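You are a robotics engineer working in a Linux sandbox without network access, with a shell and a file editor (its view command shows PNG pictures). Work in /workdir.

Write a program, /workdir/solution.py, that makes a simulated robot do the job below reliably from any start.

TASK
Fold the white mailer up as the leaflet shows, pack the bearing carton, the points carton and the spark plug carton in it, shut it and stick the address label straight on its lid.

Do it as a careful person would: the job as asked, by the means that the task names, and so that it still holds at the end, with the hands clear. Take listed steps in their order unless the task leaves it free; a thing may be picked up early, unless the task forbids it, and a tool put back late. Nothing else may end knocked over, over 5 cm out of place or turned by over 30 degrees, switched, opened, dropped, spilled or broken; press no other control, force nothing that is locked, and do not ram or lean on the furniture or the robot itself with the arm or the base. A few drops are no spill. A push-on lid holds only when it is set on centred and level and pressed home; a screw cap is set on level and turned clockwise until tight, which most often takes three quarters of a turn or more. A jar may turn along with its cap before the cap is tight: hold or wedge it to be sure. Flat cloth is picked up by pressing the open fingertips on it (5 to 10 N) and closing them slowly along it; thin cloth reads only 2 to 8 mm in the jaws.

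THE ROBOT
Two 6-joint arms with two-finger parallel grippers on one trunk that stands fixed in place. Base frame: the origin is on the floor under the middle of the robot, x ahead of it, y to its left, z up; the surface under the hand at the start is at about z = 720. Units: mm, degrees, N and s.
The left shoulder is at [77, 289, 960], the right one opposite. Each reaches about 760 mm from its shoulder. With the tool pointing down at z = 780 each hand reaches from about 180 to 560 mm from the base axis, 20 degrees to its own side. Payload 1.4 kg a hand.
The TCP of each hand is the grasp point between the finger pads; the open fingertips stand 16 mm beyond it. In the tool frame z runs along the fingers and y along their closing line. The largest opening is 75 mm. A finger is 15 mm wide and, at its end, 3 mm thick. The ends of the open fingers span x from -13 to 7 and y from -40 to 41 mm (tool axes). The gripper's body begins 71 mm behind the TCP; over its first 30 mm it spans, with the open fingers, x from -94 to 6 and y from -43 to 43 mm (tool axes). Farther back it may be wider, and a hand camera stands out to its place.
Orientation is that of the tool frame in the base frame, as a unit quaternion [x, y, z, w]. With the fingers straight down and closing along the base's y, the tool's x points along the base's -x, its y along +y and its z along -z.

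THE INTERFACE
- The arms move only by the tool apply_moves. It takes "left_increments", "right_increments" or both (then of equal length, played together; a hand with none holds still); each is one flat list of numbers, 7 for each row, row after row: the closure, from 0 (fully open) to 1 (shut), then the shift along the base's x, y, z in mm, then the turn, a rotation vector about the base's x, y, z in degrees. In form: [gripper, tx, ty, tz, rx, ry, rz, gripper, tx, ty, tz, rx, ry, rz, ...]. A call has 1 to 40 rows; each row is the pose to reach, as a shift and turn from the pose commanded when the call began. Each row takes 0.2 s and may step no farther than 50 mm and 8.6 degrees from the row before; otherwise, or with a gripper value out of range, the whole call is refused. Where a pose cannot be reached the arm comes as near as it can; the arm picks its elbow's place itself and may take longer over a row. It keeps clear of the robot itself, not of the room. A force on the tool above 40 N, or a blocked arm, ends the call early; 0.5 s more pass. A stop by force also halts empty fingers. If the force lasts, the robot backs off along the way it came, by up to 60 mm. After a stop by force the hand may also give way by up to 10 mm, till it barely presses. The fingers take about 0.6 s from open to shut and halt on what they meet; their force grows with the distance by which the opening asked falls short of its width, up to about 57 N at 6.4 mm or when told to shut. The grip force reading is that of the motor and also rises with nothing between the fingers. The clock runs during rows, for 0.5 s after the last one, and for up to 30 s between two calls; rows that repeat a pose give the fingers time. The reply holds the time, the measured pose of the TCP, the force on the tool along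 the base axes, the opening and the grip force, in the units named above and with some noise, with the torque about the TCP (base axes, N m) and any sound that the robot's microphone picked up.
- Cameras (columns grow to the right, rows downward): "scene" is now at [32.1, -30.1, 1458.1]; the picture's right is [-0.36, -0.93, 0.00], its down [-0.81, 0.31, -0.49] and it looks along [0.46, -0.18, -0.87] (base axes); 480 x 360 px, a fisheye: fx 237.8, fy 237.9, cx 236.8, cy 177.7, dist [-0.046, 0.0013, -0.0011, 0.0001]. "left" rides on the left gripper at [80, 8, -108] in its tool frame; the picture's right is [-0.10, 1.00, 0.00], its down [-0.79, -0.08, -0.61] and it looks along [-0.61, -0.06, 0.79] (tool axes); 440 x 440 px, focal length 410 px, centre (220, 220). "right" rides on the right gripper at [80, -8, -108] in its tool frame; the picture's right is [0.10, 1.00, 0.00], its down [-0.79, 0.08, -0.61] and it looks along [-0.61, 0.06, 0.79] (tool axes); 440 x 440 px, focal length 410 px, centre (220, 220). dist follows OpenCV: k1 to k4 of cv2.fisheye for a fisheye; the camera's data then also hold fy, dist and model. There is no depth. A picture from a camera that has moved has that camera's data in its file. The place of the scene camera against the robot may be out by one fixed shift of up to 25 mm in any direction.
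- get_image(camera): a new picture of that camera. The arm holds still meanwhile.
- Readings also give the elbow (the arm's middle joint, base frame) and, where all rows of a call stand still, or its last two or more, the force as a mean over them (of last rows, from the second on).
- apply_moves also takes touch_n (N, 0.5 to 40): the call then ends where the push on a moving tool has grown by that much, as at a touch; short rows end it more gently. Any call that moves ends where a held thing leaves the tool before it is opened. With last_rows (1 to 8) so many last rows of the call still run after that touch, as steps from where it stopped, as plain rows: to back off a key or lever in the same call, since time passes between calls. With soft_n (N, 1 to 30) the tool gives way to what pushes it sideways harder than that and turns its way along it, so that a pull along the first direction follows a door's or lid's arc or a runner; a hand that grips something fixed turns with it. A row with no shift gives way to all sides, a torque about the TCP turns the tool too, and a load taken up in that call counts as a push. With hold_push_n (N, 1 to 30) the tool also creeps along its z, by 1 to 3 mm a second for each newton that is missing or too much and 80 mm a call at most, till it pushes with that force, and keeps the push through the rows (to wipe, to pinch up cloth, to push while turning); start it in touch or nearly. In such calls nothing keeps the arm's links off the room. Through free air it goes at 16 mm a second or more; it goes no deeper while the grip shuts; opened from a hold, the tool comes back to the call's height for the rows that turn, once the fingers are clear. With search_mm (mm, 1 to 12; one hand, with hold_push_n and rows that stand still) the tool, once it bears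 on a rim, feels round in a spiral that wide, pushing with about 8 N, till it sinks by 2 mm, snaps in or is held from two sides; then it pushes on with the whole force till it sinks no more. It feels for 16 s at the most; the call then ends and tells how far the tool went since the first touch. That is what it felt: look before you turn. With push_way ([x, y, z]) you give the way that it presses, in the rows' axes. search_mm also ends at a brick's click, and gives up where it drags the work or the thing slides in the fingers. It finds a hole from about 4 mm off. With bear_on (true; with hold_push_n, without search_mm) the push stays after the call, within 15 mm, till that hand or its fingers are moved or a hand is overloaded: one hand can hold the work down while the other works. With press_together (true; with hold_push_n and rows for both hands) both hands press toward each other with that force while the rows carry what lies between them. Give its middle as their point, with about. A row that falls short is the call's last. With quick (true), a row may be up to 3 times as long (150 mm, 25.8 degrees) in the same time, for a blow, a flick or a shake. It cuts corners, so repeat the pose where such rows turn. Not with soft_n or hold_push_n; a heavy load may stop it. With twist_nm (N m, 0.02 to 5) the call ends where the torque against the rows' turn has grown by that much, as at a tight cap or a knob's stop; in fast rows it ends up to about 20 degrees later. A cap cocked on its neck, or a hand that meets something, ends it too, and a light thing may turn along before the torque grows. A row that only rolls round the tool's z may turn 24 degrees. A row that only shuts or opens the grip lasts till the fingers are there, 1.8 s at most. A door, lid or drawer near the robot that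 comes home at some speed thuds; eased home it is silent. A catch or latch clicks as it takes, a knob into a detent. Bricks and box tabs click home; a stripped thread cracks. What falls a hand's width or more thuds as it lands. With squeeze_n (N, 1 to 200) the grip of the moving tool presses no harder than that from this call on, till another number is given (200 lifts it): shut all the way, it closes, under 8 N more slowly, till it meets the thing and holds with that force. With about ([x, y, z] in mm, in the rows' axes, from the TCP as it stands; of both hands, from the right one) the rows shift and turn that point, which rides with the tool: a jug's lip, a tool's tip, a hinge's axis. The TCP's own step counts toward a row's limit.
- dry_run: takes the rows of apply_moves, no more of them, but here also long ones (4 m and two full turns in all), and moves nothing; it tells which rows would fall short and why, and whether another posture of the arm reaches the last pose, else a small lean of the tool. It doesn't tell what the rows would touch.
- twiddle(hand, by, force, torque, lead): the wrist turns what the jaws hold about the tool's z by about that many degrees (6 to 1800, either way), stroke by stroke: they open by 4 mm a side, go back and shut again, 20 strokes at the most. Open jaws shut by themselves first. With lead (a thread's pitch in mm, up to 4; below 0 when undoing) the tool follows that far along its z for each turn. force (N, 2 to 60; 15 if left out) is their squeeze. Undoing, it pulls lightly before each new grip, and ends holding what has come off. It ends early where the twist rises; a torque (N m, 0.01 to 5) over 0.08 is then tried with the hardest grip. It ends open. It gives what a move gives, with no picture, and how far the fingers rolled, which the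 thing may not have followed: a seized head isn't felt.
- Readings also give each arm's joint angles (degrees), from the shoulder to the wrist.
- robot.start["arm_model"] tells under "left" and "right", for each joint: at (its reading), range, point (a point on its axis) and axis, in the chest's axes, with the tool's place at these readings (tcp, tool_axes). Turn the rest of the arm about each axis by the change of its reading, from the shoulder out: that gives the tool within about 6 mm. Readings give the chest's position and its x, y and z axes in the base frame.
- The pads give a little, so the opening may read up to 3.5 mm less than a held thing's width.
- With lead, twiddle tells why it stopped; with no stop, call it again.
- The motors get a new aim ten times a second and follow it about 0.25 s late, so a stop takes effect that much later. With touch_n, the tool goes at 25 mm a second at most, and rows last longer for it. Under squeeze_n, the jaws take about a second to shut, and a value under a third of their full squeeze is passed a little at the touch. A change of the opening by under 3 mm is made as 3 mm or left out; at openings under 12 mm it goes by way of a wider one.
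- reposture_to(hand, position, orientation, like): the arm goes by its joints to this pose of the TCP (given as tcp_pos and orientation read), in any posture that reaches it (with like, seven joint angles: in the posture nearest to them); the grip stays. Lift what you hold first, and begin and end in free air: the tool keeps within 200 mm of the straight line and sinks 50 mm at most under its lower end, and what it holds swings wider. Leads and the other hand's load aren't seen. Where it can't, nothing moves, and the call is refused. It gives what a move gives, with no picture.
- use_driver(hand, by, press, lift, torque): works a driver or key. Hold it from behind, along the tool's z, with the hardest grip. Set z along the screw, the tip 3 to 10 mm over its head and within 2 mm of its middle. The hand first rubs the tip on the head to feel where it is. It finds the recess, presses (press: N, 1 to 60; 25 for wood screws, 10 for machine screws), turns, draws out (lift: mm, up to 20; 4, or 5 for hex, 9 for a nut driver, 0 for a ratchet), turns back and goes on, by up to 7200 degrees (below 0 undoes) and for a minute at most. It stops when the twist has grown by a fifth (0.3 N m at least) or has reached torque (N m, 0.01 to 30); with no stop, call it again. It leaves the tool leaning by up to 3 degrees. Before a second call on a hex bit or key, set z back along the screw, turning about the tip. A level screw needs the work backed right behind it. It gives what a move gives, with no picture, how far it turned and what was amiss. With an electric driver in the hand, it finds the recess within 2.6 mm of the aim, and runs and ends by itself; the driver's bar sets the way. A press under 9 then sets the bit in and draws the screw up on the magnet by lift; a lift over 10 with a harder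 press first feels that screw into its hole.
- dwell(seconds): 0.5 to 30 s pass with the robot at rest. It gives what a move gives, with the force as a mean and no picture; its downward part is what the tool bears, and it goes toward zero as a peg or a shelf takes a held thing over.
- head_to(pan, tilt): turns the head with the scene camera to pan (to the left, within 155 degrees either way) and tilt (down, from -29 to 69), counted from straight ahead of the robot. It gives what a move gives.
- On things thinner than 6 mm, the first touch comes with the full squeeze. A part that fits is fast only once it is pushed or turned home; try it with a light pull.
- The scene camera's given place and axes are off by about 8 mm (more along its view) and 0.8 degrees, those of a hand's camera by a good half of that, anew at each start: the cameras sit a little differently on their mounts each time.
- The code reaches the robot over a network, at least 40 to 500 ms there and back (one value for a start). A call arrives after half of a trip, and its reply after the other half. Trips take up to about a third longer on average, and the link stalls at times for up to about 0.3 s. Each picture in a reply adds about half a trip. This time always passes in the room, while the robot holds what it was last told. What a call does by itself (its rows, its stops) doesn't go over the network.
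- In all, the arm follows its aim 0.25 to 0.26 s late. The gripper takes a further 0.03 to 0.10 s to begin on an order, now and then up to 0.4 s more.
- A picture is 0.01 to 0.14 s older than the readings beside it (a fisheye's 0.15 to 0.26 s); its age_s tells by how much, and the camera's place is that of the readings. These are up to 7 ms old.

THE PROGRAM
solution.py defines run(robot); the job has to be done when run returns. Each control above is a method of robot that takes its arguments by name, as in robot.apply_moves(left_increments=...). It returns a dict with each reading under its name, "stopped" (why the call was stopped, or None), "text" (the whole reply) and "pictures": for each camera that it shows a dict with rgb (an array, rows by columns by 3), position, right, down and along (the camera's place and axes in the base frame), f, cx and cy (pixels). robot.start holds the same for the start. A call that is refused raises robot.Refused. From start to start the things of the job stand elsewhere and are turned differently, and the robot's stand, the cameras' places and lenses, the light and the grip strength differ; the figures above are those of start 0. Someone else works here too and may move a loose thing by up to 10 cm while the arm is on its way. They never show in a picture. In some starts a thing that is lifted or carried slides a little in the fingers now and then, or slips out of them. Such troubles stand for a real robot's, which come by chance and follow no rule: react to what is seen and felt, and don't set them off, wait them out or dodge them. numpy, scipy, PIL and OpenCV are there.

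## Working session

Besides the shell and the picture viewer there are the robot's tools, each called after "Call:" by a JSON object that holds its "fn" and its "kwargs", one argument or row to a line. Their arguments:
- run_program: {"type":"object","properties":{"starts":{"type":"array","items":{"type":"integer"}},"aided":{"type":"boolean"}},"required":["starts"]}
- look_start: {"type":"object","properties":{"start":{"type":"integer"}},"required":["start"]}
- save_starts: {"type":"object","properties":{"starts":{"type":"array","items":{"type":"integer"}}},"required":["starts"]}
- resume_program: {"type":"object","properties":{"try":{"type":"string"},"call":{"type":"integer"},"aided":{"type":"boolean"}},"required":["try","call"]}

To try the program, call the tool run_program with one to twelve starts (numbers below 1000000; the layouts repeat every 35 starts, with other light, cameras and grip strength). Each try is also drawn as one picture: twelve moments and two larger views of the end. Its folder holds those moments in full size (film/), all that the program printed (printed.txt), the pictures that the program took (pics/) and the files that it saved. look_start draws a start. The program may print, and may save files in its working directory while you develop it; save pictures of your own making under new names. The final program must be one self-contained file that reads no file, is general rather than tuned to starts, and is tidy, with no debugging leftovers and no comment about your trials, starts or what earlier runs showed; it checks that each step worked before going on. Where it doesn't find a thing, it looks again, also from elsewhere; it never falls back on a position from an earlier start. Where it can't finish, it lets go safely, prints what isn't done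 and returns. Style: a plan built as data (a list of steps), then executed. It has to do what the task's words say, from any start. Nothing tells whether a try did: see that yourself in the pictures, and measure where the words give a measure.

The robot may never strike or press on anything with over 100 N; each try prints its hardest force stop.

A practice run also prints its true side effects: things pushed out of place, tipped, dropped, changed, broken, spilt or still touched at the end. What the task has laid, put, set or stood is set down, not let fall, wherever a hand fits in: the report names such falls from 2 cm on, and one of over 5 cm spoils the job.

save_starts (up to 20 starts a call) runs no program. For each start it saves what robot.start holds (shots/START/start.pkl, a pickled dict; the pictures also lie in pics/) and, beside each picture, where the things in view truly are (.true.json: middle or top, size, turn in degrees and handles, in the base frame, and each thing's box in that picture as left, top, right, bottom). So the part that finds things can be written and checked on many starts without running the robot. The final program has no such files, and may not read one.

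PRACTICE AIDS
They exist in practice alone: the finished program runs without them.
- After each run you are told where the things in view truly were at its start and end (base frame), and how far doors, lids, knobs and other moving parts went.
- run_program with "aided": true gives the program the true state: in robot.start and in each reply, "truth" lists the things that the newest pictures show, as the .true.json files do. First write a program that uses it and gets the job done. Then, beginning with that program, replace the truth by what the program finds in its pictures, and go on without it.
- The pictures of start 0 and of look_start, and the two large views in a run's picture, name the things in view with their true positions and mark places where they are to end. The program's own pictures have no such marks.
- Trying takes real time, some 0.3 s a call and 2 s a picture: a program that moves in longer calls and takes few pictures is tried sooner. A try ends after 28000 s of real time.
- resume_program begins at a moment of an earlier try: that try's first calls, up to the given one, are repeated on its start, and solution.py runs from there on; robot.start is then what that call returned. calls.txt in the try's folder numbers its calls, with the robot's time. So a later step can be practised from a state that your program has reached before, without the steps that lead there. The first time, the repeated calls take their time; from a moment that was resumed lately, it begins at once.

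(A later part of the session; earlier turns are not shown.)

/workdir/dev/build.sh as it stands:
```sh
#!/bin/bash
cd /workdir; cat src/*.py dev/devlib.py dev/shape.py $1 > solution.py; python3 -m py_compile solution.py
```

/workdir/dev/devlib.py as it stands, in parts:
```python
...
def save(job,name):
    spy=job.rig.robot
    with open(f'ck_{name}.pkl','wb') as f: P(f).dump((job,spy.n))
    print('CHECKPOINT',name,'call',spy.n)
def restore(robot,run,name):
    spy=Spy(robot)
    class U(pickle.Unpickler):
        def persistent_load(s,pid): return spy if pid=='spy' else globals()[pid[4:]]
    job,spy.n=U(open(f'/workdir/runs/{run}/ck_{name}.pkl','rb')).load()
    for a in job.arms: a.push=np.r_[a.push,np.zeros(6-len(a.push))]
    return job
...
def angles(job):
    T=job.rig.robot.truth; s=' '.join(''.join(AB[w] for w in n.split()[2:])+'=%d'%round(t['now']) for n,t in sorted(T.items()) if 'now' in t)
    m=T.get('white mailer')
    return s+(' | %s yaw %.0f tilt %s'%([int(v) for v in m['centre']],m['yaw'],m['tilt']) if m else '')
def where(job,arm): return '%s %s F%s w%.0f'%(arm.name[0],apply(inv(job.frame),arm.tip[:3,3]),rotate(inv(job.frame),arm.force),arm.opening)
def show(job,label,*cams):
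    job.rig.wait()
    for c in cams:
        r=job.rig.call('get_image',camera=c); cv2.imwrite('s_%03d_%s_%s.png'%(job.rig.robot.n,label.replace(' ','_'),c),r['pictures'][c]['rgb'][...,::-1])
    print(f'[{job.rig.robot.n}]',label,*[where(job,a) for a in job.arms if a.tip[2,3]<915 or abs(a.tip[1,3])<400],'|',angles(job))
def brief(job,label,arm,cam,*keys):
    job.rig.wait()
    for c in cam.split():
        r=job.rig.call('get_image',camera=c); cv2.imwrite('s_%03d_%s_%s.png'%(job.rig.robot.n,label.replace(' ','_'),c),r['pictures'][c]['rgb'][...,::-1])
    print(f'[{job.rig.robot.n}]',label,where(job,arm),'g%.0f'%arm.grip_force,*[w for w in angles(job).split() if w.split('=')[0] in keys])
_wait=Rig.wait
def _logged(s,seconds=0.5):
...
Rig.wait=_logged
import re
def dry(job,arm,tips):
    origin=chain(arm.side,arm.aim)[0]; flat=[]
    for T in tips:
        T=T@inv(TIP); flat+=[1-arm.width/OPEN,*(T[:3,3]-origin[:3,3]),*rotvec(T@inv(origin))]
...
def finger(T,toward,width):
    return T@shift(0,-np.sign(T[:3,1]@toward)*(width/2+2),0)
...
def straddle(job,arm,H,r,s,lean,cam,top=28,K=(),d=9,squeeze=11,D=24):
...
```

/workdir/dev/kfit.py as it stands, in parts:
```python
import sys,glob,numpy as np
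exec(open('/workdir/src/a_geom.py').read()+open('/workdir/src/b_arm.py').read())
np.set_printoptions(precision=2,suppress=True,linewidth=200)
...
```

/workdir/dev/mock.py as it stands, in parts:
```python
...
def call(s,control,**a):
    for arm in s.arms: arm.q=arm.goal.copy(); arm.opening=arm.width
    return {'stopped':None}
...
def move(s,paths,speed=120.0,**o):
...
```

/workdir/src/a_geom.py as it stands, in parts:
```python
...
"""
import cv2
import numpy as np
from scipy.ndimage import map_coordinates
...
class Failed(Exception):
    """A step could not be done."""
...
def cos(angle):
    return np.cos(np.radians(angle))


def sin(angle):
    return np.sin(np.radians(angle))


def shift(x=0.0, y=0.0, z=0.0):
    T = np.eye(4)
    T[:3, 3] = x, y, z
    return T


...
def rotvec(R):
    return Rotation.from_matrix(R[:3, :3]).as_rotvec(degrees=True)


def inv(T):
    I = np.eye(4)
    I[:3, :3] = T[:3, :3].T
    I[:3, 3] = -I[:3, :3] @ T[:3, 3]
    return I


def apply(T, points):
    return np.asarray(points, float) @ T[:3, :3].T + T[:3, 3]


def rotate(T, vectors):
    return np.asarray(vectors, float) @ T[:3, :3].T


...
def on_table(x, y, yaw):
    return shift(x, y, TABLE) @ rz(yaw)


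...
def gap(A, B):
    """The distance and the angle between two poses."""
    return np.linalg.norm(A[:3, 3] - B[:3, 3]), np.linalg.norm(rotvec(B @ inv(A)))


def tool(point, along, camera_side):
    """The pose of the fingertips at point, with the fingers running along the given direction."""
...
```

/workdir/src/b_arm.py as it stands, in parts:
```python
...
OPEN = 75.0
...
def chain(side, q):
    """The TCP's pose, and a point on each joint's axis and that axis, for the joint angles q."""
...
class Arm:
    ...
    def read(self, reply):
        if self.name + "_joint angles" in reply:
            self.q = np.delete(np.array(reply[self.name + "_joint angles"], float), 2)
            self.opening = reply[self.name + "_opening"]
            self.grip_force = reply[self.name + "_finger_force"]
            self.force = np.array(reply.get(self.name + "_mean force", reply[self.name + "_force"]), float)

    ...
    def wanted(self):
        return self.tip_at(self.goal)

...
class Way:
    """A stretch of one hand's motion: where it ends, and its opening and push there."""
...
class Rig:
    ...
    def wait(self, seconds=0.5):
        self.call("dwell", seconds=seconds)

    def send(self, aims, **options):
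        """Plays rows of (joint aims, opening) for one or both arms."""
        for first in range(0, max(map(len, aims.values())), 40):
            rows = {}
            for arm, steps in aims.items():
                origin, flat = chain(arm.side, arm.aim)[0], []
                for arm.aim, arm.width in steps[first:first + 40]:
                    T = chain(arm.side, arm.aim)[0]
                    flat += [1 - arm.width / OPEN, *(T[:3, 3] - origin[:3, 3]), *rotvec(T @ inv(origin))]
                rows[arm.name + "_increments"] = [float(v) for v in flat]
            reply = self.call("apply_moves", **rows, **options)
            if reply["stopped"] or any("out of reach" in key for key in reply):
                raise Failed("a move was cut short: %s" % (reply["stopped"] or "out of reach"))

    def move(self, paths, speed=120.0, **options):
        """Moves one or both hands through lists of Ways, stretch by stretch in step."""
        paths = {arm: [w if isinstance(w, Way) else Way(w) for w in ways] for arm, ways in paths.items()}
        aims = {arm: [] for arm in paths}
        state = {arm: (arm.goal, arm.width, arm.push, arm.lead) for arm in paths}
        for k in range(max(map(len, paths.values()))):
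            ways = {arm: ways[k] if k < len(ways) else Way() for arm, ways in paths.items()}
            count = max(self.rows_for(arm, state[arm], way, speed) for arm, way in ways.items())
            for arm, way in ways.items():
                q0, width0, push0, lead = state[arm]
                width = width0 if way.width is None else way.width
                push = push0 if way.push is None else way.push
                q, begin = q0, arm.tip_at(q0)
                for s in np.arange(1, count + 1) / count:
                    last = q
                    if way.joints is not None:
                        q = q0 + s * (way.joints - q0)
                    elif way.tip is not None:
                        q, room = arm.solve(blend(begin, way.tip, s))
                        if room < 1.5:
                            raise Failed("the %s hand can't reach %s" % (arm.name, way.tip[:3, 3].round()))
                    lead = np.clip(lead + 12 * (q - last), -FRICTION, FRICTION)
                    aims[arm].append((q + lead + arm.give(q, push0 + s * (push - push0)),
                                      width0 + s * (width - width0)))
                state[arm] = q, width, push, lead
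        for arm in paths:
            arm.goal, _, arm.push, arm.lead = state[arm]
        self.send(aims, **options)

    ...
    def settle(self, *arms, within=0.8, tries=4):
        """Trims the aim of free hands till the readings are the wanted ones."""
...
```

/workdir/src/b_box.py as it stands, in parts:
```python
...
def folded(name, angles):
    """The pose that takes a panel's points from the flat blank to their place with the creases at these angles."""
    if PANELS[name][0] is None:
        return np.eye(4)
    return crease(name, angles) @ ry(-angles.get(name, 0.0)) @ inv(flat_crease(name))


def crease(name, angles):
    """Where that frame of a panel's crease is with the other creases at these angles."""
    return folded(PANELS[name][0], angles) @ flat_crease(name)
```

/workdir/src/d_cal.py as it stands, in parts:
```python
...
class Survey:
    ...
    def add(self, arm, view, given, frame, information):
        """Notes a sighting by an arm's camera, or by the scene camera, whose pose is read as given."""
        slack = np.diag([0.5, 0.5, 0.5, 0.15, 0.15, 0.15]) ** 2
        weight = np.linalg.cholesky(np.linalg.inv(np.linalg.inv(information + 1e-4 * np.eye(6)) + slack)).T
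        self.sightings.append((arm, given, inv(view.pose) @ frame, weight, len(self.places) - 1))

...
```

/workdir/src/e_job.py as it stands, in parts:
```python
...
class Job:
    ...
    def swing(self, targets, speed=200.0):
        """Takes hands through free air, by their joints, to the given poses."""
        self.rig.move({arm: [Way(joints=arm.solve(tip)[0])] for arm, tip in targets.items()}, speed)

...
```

```bash
cd /workdir; cat >> dev/devlib.py <<'E'
def true_frame(job):
    t=job.rig.robot.truth.get('white mailer')
    if t and not globals().get('MOCK'): job.frame=on_table(t['centre'][0],t['centre'][1],t['yaw'])
    return job.frame
E
python3 - <<'E'
s=open('dev/devlib.py').read()
s=s.replace("if w.split('=')[0] in keys])\n_wait","if w.split('=')[0] in keys],angles(job).partition('|')[2].replace(', ',',').replace('yaw ','').replace(' tilt 0','') if keys else '')\n_wait")
open('dev/devlib.py','w').write(s)
E
cat > dev/x.py <<'E'
def run(robot):
    job=restore(robot,'033_start18','clear')
    rig,L,R=job.rig,job.left,job.right
    B=job.frame=on_table(432,30,-88); K=('bW','lid','Llidwing')
    job.assume={'front':83}
    straddle(job,L,B@crease('left wing',{}),52.2,-186,-38,1,K=K,top=40,squeeze=8,D=18)
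    B=true_frame(job)
    hold=lambda z:B@tool((50,-5,z),(-sin(35),0,-cos(35)),(1,0,0)); TOUCH.add('left wing')
    I=lambda a,*v:np.interp(a,(0,5,20,50,88),v)
    def A(a): return {'front':83,'back':a,'left wing':I(a,17,33,36,32,30),'lid':np.interp(a,(0,15),(0,8))}
    def P(a,out=0):
        e,w,el,sk=I(a,17,28,35,35,35),I(a,24,12,7,7,7),I(a,50,42,30,24,22),I(a,20,17,10,-10,-30)
        T=folded('left wing',A(a)); Lid=folded('lid',A(a)); al=rotate(Lid,(cos(sk)*cos(el),sin(sk),-cos(sk)*sin(el))); n=rotate(Lid,(sin(el),0,cos(el)))
        l=rotate(inv(T),al); p=apply(T,np.array([-144.2,I(a,186,186,190,195,200),0])+e*np.array([l[0],l[1],min(l[2],0)]))
        side=np.cross(n,al); side*=-np.sign(side@T[:3,1])
        return Way(B@finger(tool(p+[-out,0,0],al,side),-n,w-3),width=w)
    F=lambda a:rotate(B@folded('back',{'back':a}),(0,0,2.3))
    def arc(a0,a1,f=1,speed=70):
        job.assume=lambda s:A(a0+s*(a1-a0))
        rig.move({L:[Way(P(a).tip,P(a).width,F(a)*f) for a in np.linspace(a0,a1,int(abs(a1-a0)/8)+2)[1:]]},speed); job.assume=A(a1)
    job.assume=A(0)
    job.swing({R:hold(100),L:shift(0,0,60)@P(0,out=20).tip}); rig.move({R:[Way(hold(15),width=45)],L:[P(0,out=20)]}); rig.settle(R,L)
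    rig.move({R:[hold(6),Way(push=(0,0,-18))]},25); rig.move({L:[P(0)]},30); brief(job,'under',L,'left',*K); save(job,'under')
    arc(0,5,speed=30); brief(job,'5',L,'left',*K)
    arc(5,20,speed=40); brief(job,'20',L,'left',*K)
    arc(20,50); brief(job,'50',L,'left',*K)
    arc(50,88); rig.wait(3); brief(job,'88',L,'left scene',*K)
    arc(88,45,0); brief(job,'45',L,'left',*K)
    out=Way(L.wanted@shift(z=-55),width=20)
    hold=lambda z:B@tool((195,0,z),(-sin(40),0,-cos(40)),(1,0,0))
    def A(a): return {'front':83,'back':a,'left wing':22,'lid':8}
    def P(a,out=0):
        return Way(B@tool(apply(folded('left wing',A(a)),(-115-out,184,-2)),(.8,np.interp(a,(40,100,140),(.05,-.1,-.2)),np.interp(a,(40,100),(-.4,-.55))),(-.5,0,-1)),width=0)
    rig.move({L:[out,P(24,55),P(24)],R:[Way(push=(0,0,0)),shift(0,0,60)@R.wanted,Way(hold(60),width=75),hold(12)]}); rig.move({R:[hold(5),Way(push=(0,0,-20))]},40)
    save(job,'half')
    arc(24,100); brief(job,'100',L,'left scene',*K)
    arc(100,140); rig.wait(10); brief(job,'140',L,'left scene',*K); print(angles(job))
    arc(140,68,0); brief(job,'back',L,'left',*K)
    rig.move({L:[shift(0,70,30)@L.wanted],R:[Way(push=(0,0,0)),shift(0,0,90)@R.wanted]}); show(job,'end','scene')
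    save(job,'FB')
E
dev/build.sh dev/x.py; python3 dev/mock.py 40 2>&1 | cut -c1-250 | grep -v '^--'
```

```text
  m12 line 20: [l left wing:f1@21 -1]
  m13 line 20: [l left wing:f1@25 0] [l left wing:f2@26 1]
  m16 line 20: [l left wing:f1@21 -1] [l left wing:f2@34 -1]
  m17 line 34: [l left wing:f2@53 -0]
  m18 line 34: [l left wing:f2@53 -0]
  m19 line 20: [l left wing:f2@23 -1]

  m21 line 20: [l left wing:f2@30 -1]
  m22 line 39: [l left wing:f2@21 -1]
```

Call:
{"fn": "resume_program", "kwargs": {
  "try": "033_start18",
  "call": 144,
  "aided": true
}}

```text
start 18: the program crashed; ended at 367 s after 47 calls; force stops 0; side effects: pk mailer is still touched; pk mailer left dust is still touched; picture: runs/036_start18/film.png
truly, at the start (base frame, mm): white mailer middle [434.0, 31.0, 721.0], turned -88.0 degrees; bearing carton middle [612.0, 225.0, 729.0], turned 66.0 degrees; white mailer inside top [438.0, 31.0, 723.0], turned -88.0 degrees; points carton middle [446.0, -271.0, 730.0], turned -70.0 degrees; spark plug carton middle [565.0, 334.0, 732.0], turned -166.0 degrees; address label middle [598.0, -321.0, 795.0], turned -72.0 degrees; white mailer right front ear middle [347.0, -100.0, 721.0], turned to -0.0 degrees (shut 90.0, open 0.0); white mailer front wall middle [342.0, 28.0, 721.0], turned to 0.0 degrees (shut 90.0, open 0.0); white mailer right outer wall middle [438.0, -103.0, 721.0], turned to 0.0 degrees (shut 90.0, open 0.0); white mailer right wall top middle [439.0, -137.0, 721.0], turned to 0.0 degrees (shut 90.0, open 0.0); white mailer right inner wall middle [440.0, -171.0, 721.0], turned to 0.0 degrees (shut 90.0, open 0.0); white mailer left front ear middle [339.0, 155.0, 721.0], turned to -0.0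 degrees (shut 90.0, open 0.0); white mailer right back ear middle [529.0, -94.0, 721.0], turned to 0.0 degrees (shut 90.0, open 0.0); white mailer left inner wall middle [428.0, 232.0, 721.0], turned to 0.0 degrees (shut 90.0, open 0.0); white mailer back wall middle [526.0, 33.0, 721.0], turned to -0.0 degrees (shut 90.0, open 0.0); white mailer left outer wall middle [430.0, 164.0, 721.0], turned to 0.0 degrees (shut 90.0, open 0.0)
truly, at the end (base frame, mm): white mailer middle [433.0, 32.0, 721.0], turned -87.0 degrees; bearing carton middle [394.0, 445.0, 729.0], turned 40.0 degrees; white mailer inside top [437.0, 32.0, 723.0], turned -87.0 degrees; points carton middle [446.0, -271.0, 730.0], turned -70.0 degrees; spark plug carton middle [565.0, 334.0, 732.0], turned -166.0 degrees; address label middle [598.0, -321.0, 795.0], turned -72.0 degrees; white mailer left lid wing middle [552.0, 146.0, 825.0], turned to 42.1 degrees (shut 90.0, open 0.0); white mailer right outer wall middle [439.0, -102.0, 722.0], turned to 0.0 degrees (shut 90.0, open 0.0); white mailer front wall middle [367.0, 29.0, 752.0], turned to 82.6 degrees (shut 90.0, open 0.0); white mailer right front ear middle [373.0, -99.0, 750.0], turned to -1.0 degrees (shut 90.0, open 0.0); white mailer back wall middle [515.0, 36.0, 744.0], turned to 46.5 degrees (shut 90.0, open 0.0); white mailer left back ear middle [508.0, 163.0, 743.0], turned to 0.0 degrees (shut 90.0, open 0.0); white mailer right wall top middle [441.0, -136.0, 722.0], turned to -0.0 degrees (shut 90.0, open 0.0); white mailer lid middle [569.0, 38.0, 815.0], turned to 9.4 degrees (shut 90.0, open 0.0); white mailer right inner wall middle [442.0, -169.0, 722.0], turned to -0.0 degrees (shut 90.0, open 0.0); white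 mailer tuck flap middle [618.0, 41.0, 887.0], turned to 0.1 degrees (shut 90.0, open 0.0)
truly, parts that move: white mailer right front ear turns from 90 (shut) to 0 (open) degrees: -0 at the start, -1 to -0 on the way, -1 at the end; white mailer front wall turns from 90 (shut) to 0 (open) degrees: 0 at the start, 0 to 82.7 on the way, 82.6 at the end; white mailer right outer wall turns from 90 (shut) to 0 (open) degrees: 0 at the start, 0 to 0 on the way, 0 at the end; white mailer right wall top turns from 90 (shut) to 0 (open) degrees: 0 at the start, 0 to 0 on the way, -0 at the end; white mailer right inner wall turns from 90 (shut) to 0 (open) degrees: 0 at the start, 0 to 0 on the way, -0 at the end; white mailer left front ear turns from 90 (shut) to 0 (open) degrees: -0 at the start, -0 to -0 on the way, -0 at the end; white mailer right back ear turns from 90 (shut) to 0 (open) degrees: 0 at the start, 0 to 0 on the way, 0 at the end; white mailer left inner wall turns from 90 (shut) to 0 (open) degrees: 0 at the start, 0 to 0 on the way, 0 at the end
[159] close l [-115.6  188.1    8.2] F[-1.6 -4.4 15.4] w50 g8 bW=0 Llidwing=0 lid=0  [434,33,722] -87
[163] held l [-112.   189.9   26.5] F[-1.3 -3.5 16.7] w42 g6 bW=0 Llidwing=35 lid=0  [434,33,722] -87
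[167] off l [-120.2  181.4   51.4] F[ 1.9  3.2 -0.8] w67 g0 bW=0 Llidwing=14 lid=0  [433,32,722] -87
[181] under l [-119.8  188.8   11.2] F[-0.5 -3.   0.9] w24 g0 bW=0 Llidwing=14 lid=0  [433,32,721] -87
CHECKPOINT under call 181
[184] 5 l [-114.8  187.8   24.4] F[-1.1  2.7 -2.3] w12 g0 bW=2 Llidwing=30 lid=0  [433,32,721] -87
[187] 20 l [-111.6  176.    57.1] F[-1.1  3.4 -3.2] w7 g0 bW=11 Llidwing=41 lid=6  [433,32,721] -87
[190] 50 l [-113.9  131.   106. ] F[-1.6  4.2 -1.4] w7 g3 bW=39 Llidwing=43 lid=9  [433,32,721] -87
   [191] STOP stopped in row 4 (left hand): the held thing left the tool; the commanded pose is now the measured one
Traceback (most recent call last):
  File "solution.py", line 878, in run
    arc(50,88); rig.wait(3); brief(job,'88',L,'left scene',*K)
    ~~~^^^^^^^
  File "solution.py", line 871, in arc
    rig.move({L:[Way(P(a).tip,P(a).width,F(a)*f) for a in np.linspace(a0,a1,int(abs(a1-a0)/8)+2)[1:]]},speed); job.assume=A(a1)
    ~~~~~~~~^^^^^^^^^^^^^^^^^^^^^^^^^^^^^^^^^^^^^^^^^^^^^^^^^^^^^^^^^^^^^^^^^^^^^^^^^^^^^^^^^^^^^^^^^^^^^^^^^
  File "solution.py", line 312, in move
    self.send(aims, **options)
    ~~~~~~~~~^^^^^^^^^^^^^^^^^
  File "solution.py", line 283, in send
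    raise Failed("a move was cut short: %s" % (reply["stopped"] or "out of reach"))
<run_path>.Failed: a move was cut short: stopped in row 4 (left hand): the held thing left the tool; the commanded pose is now the measured one
```

```bash
cd /workdir; python3 - <<'E'
s=open('src/b_arm.py').read()
i=s.index("    def send(self"); j=s.index("    def move(self")
s=s[:i]+'''    def send(self, aims, **options):
        """Plays rows of (joint aims, opening) for one or both arms."""
        arms, rows = list(aims), list(zip(*aims.values()))
        while rows:
            last, played = [(arm.aim, arm.width) for arm in arms], []
            for number, row in enumerate(rows):
                steps = max(max(np.divide(gap(chain(arm.side, a[0])[0], chain(arm.side, b[0])[0]), (45, 7.5)))
                            for arm, a, b in zip(arms, last, row))
                for s in np.linspace(0, 1, int(steps) + 2)[1:]:
                    played.append((number + (s == 1), [(a[0] + s * (b[0] - a[0]), b[1]) for a, b in zip(last, row)]))
                last = row
            played, increments = played[:40], {}
            for k, arm in enumerate(arms):
                origin, flat = chain(arm.side, arm.aim)[0], []
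                for _, row in played:
                    arm.aim, arm.width = row[k]
                    T = chain(arm.side, arm.aim)[0]
                    flat += [1 - arm.width / OPEN, *(T[:3, 3] - origin[:3, 3]), *rotvec(T @ inv(origin))]
                increments[arm.name + "_increments"] = [float(v) for v in flat]
            reply = self.call("apply_moves", **increments, **options)
            trouble = reply["stopped"] or next((key for key in reply if "out of reach" in key), None)
            if trouble:
                for arm in arms:
                    arm.aim = arm.q.copy()
                if "left the tool" not in trouble:
                    raise Failed("a move was cut short: " + trouble)
                played = played[:int(re.search(r"row (\\d+)", trouble).group(1))]
            rows = rows[min(played[-1][0], len(rows) - bool(trouble)):]

'''+s[j:]
open('src/b_arm.py','w').write(s)
s=open('src/a_geom.py').read()
s=s.replace("import cv2\n","import re\n\nimport cv2\n")
open('src/a_geom.py','w').write(s)
s=open('dev/x.py').read()
s=s.replace("'033_start18','clear'","'036_start18','under'").replace("B=job.frame=on_table(432,30,-88)","B=job.frame")
s='\n'.join(l for l in s.split('\n') if not any(k in l for k in ('straddle(','true_frame','job.swing','save(job,\'under\')')))
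s=s.replace("arc(5,20,speed=40); brief(job,'20',L,'left',*K)","arc(5,20,speed=40)").replace("arc(0,5,speed=30); brief(job,'5',L,'left',*K)","arc(0,5,speed=30)").replace("rig.wait(3); brief","rig.wait(3); print(where(job,R)); brief").replace("arc(50,88)","arc(50,95)")
open('dev/x.py','w').write(s)
E
dev/build.sh dev/x.py; python3 dev/mock.py 40 2>&1 | cut -c1-250 | grep -v '^--' | grep -v 'left wing'
```

```text
r [45.  -1.2  9.6] F[ 0.2  0.3 20.7] w45
```

Call:
{"fn": "resume_program", "kwargs": {
  "try": "036_start18",
  "call": 181,
  "aided": true
}}

```text
start 18: the program ran to its end; ended at 423 s after 31 calls; force stops 0; side effects: none; picture: runs/037_start18/film.png
truly, at the start (base frame, mm): white mailer middle [434.0, 31.0, 721.0], turned -88.0 degrees; bearing carton middle [612.0, 225.0, 729.0], turned 66.0 degrees; white mailer inside top [438.0, 31.0, 723.0], turned -88.0 degrees; points carton middle [446.0, -271.0, 730.0], turned -70.0 degrees; spark plug carton middle [565.0, 334.0, 732.0], turned -166.0 degrees; address label middle [598.0, -321.0, 795.0], turned -72.0 degrees; white mailer right front ear middle [347.0, -100.0, 721.0], turned to -0.0 degrees (shut 90.0, open 0.0); white mailer front wall middle [342.0, 28.0, 721.0], turned to 0.0 degrees (shut 90.0, open 0.0); white mailer right outer wall middle [438.0, -103.0, 721.0], turned to 0.0 degrees (shut 90.0, open 0.0); white mailer right wall top middle [439.0, -137.0, 721.0], turned to 0.0 degrees (shut 90.0, open 0.0); white mailer right inner wall middle [440.0, -171.0, 721.0], turned to 0.0 degrees (shut 90.0, open 0.0); white mailer left front ear middle [339.0, 155.0, 721.0], turned to -0.0 degrees (shut 90.0, open 0.0); white mailer right back ear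 middle [529.0, -94.0, 721.0], turned to 0.0 degrees (shut 90.0, open 0.0); white mailer left inner wall middle [428.0, 232.0, 721.0], turned to 0.0 degrees (shut 90.0, open 0.0); white mailer back wall middle [526.0, 33.0, 721.0], turned to -0.0 degrees (shut 90.0, open 0.0); white mailer left outer wall middle [430.0, 164.0, 721.0], turned to 0.0 degrees (shut 90.0, open 0.0)
truly, at the end (base frame, mm): white mailer middle [387.0, -16.0, 722.0], turned -78.0 degrees; bearing carton middle [394.0, 445.0, 729.0], turned 40.0 degrees; white mailer inside top [391.0, -16.0, 723.0], turned -78.0 degrees; points carton middle [446.0, -273.0, 730.0], turned -71.0 degrees; spark plug carton middle [565.0, 334.0, 732.0], turned -166.0 degrees; address label middle [598.0, -321.0, 795.0], turned -72.0 degrees; white mailer right lid wing middle [568.0, -95.0, 794.0], turned to 0.0 degrees (shut 90.0, open 0.0); white mailer left lid wing middle [514.0, 126.0, 802.0], turned to 26.0 degrees (shut 90.0, open 0.0); white mailer right back ear middle [497.0, -123.0, 738.0], turned to -0.1 degrees (shut 90.0, open 0.0); white mailer lid middle [543.0, 17.0, 793.0], turned to 2.5 degrees (shut 90.0, open 0.0); white mailer tuck flap middle [610.0, 31.0, 845.0], turned to -0.9 degrees (shut 90.0, open 0.0); white mailer back wall middle [472.0, 2.0, 739.0], turned to 35.0 degrees (shut 90.0, open 0.0); white mailer right outer wall middle [415.0, -147.0, 722.0], turned to 0.2 degrees (shut 90.0, open 0.0); white mailer left back ear middle [444.0, 126.0, 738.0], turned to 0.0 degrees (shut 90.0, open 0.0); white mailer right wall top middle [422.0, -181.0, 722.0], turned to 0.0 degrees (shut 90.0, open 0.0); white mailer right inner wall middle [429.0, -213.0, 722.0], turned to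 -0.0 degrees (shut 90.0, open 0.0)
truly, parts that move: white mailer right front ear turns from 90 (shut) to 0 (open) degrees: -0 at the start, -1 to -0 on the way, -1 at the end; white mailer front wall turns from 90 (shut) to 0 (open) degrees: 0 at the start, 0 to 82.7 on the way, 82.4 at the end; white mailer right outer wall turns from 90 (shut) to 0 (open) degrees: 0 at the start, 0 to 0.2 on the way, 0.2 at the end; white mailer right wall top turns from 90 (shut) to 0 (open) degrees: 0 at the start, 0 to 0 on the way, 0 at the end; white mailer right inner wall turns from 90 (shut) to 0 (open) degrees: 0 at the start, 0 to 0 on the way, -0 at the end; white mailer left front ear turns from 90 (shut) to 0 (open) degrees: -0 at the start, -0.9 to -0 on the way, -0.9 at the end; white mailer right back ear turns from 90 (shut) to 0 (open) degrees: 0 at the start, -0.1 to 0 on the way, -0.1 at the end; white mailer left inner wall turns from 90 (shut) to 0 (open) degrees: 0 at the start, 0 to 0 on the way, 0 at the end
[186] 50 l [-114.   131.1  105.8] F[-1.7  4.4 -1.3] w7 g2 bW=39 Llidwing=42 lid=9  [433,32,721] -87
r [ 48.6 -11.2   2.8] F[ 1.2  1.7 21.6] w45
[191] 88 l [-117.3   43.5  128. ] F[-1.9  6.   1.4] w10 g19 bW=73 Llidwing=48 lid=13  [429,32,721] -85
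   [192] STOP stopped in row 14 (left hand): the held thing left the tool; the commanded pose is now the measured one
[195] 45 l [-107.7  136.6  103.1] F[-0.4 -2.5  0.7] w6 g0 bW=43 Llidwing=31 lid=4  [432,24,722] -90
CHECKPOINT half call 197
[201] 100 l [-114.7    9.7  110. ] F[-0.5  2.1 -0.9] w0 g42 bW=35 Llidwing=26  [387,-16,722] -78
[206] 140 l [-114.7  -54.5   61.8] F[-0.2 -0.   0.5] w0 g43  [387,-16,722] -78
LbE=0 LfE=-1 LinW=0 LoutW=0 LWtop=0 RbE=0 RfE=-1 RinW=0 Rlidwing=0 RoutW=0 RWtop=0 | [387, -16, 722] yaw -78 tilt 0
[209] back l [-115.    93.4  119.5] F[ 0.6 -2.7  0.1] w0 g42 bW=35 Llidwing=26 lid=2  [387,-16,722] -78
[212] end l [-183.9   96.4  150.4] F[ 1.2 -3.2  0.1] w0 r [139.1  79.4 164.2] F[ 0.   0.3 -1.1] w75 | bW=35 LbE=0 Llidwing=26 lid=2 RbE=0 RinW=0 Rlidwing=0 RoutW=0 RWtop=0 tuck=-1 | [387, -16, 722] yaw -78 tilt 0
CHECKPOINT FB call 212
```

```bash
cd /workdir; cat > dev/x.py <<'E'
def run(robot):
    job=restore(robot,'036_start18','under')
    rig,L,R=job.rig,job.left,job.right
    B=job.frame; K=('bW','lid','Llidwing','RoutW')
    TOUCH.add('left wing'); TOUCH.add('lid')
    I=lambda a,*v:np.interp(a,(0,3,12,40,65),v)
    def A(a): return {'front':83,'back':a,'left wing':I(a,17,31,40,42,44),'lid':np.interp(a,(0,15),(0,9))}
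    def P(a,out=0):
        e,w,el,sk=I(a,17,28,35,35,35),I(a,24,14,9,9,9),I(a,50,42,35,33,33),I(a,20,17,10,-8,-25)
        T=folded('left wing',A(a)); Lid=folded('lid',A(a)); al=rotate(Lid,(cos(sk)*cos(el),sin(sk),-cos(sk)*sin(el))); n=rotate(Lid,(sin(el),0,cos(el)))
        l=rotate(inv(T),al); p=apply(T,np.array([-144.2,I(a,186,186,190,195,200),0])+e*np.array([l[0],l[1],min(l[2],0)]))
        side=np.cross(n,al); side*=-np.sign(side@T[:3,1])
        return Way(B@finger(tool(p+[-out,0,0],al,side),-n,w-3),width=w)
    F=lambda a:rotate(B@folded('back',{'back':a}),(0,0,3))
    def arc(a0,a1,f=1,speed=70):
        job.assume=lambda s:A(a0+s*(a1-a0))
        rig.move({L:[Way(P(a).tip,P(a).width,F(a)*f) for a in np.linspace(a0,a1,int(abs(a1-a0)/8)+2)[1:]]},speed); job.assume=A(a1)
    arc(0,3,speed=30); arc(3,12,speed=40); arc(12,65); rig.wait(5); brief(job,'65',L,'left',*K)
    arc(65,28,0); rig.move({L:[Way(width=24),L.wanted@shift(z=-55)]},60); brief(job,'out',L,'left scene',*K)
    def A(a): return {'front':83,'back':a,'left wing':24,'lid':np.interp(a,(25,45),(2,11))}
    def P(a,out=0):
        al=(.85,np.interp(a,(20,100,140),(.1,-.1,-.15)),np.interp(a,(20,100),(-.25,-.55)))
        return Way(B@tool(apply(folded('lid',A(a)),(-82-out,180,-2)),al,(0,np.interp(a,(20,90),(-1,0)),np.interp(a,(20,90),(-.3,-1)))),width=0)
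    job.assume=A(28)
    rig.move({L:[P(22,85),P(22)]},80); brief(job,'in',L,'left',*K)
    arc(22,85); rig.wait(3); brief(job,'85',L,'left',*K); arc(85,35,0); brief(job,'35',L,'',*K)
    hold=lambda z:B@tool((195,0,z),(-sin(40),0,-cos(40)),(1,0,0))
    rig.move({R:[Way(push=(0,0,0)),shift(0,0,60)@R.wanted,Way(hold(60),width=75),hold(12)]}); rig.move({R:[hold(5),Way(push=(0,0,-20))]},40); rig.wait()
    save(job,'half')
    arc(35,100); brief(job,'100',L,'left scene',*K)
    arc(100,140); rig.wait(10); brief(job,'140',L,'left scene',*K); print(angles(job))
    arc(140,68,0); brief(job,'back',L,'left',*K)
    rig.move({L:[shift(20,90,20)@L.wanted],R:[Way(push=(0,0,0)),shift(0,0,90)@R.wanted]}); show(job,'end','scene')
    save(job,'FB')
E
dev/build.sh dev/x.py; python3 dev/mock.py 40 2>&1 | cut -c1-250
```

```text
  m1 line 17: [l left wing:f1@23 -1]
  m2 line 17: [l left wing:f1@25 -1]
  m3 line 17: [l left wing:f2@27 -1]
-- 65
-- out
  m6 line 25: [l AIMROOM@[ -8.  97.  12.  68.  19. -16.] 0] [l ROOM 8] [l left wing:f2@48 -1] UNREACHABLE {'left': (-27, [-8.0, 97.0, 13.0, 70.0, 19.0, -17.0])}
-- in
  m7 line 17: [l AIMROOM@[ 1. 89. 28. 38. 21.  7.] 4] [l left wing:f2@34 -1] [l lid:f2@27 -1] [l tuck:f2@41 5]
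-- 85
  m8 line 17: [l lid:f2@23 -1] [l tuck:f2@40 5] [l left wing:f2@24 -1]
-- 35
  m9 line 28: [l left wing:f2@37 -1]
  m10 line 28: [l left wing:f2@37 -1]
  m11 line 17: [l left wing:f2@34 -1]
-- 100
-- 140

  m13 line 17: [l left wing:f2@39 -1]
-- back
  m14 line 33: [l left wing:f2@41 -1] [l AIMROOM@[ -6.  74.  28.  90.  30. -77.] -2] [l ROOM 6] UNREACHABLE {'left': (-1, [-6.0, 73.0, 29.0, 89.0, 29.0, -77.0])}
-- end
```

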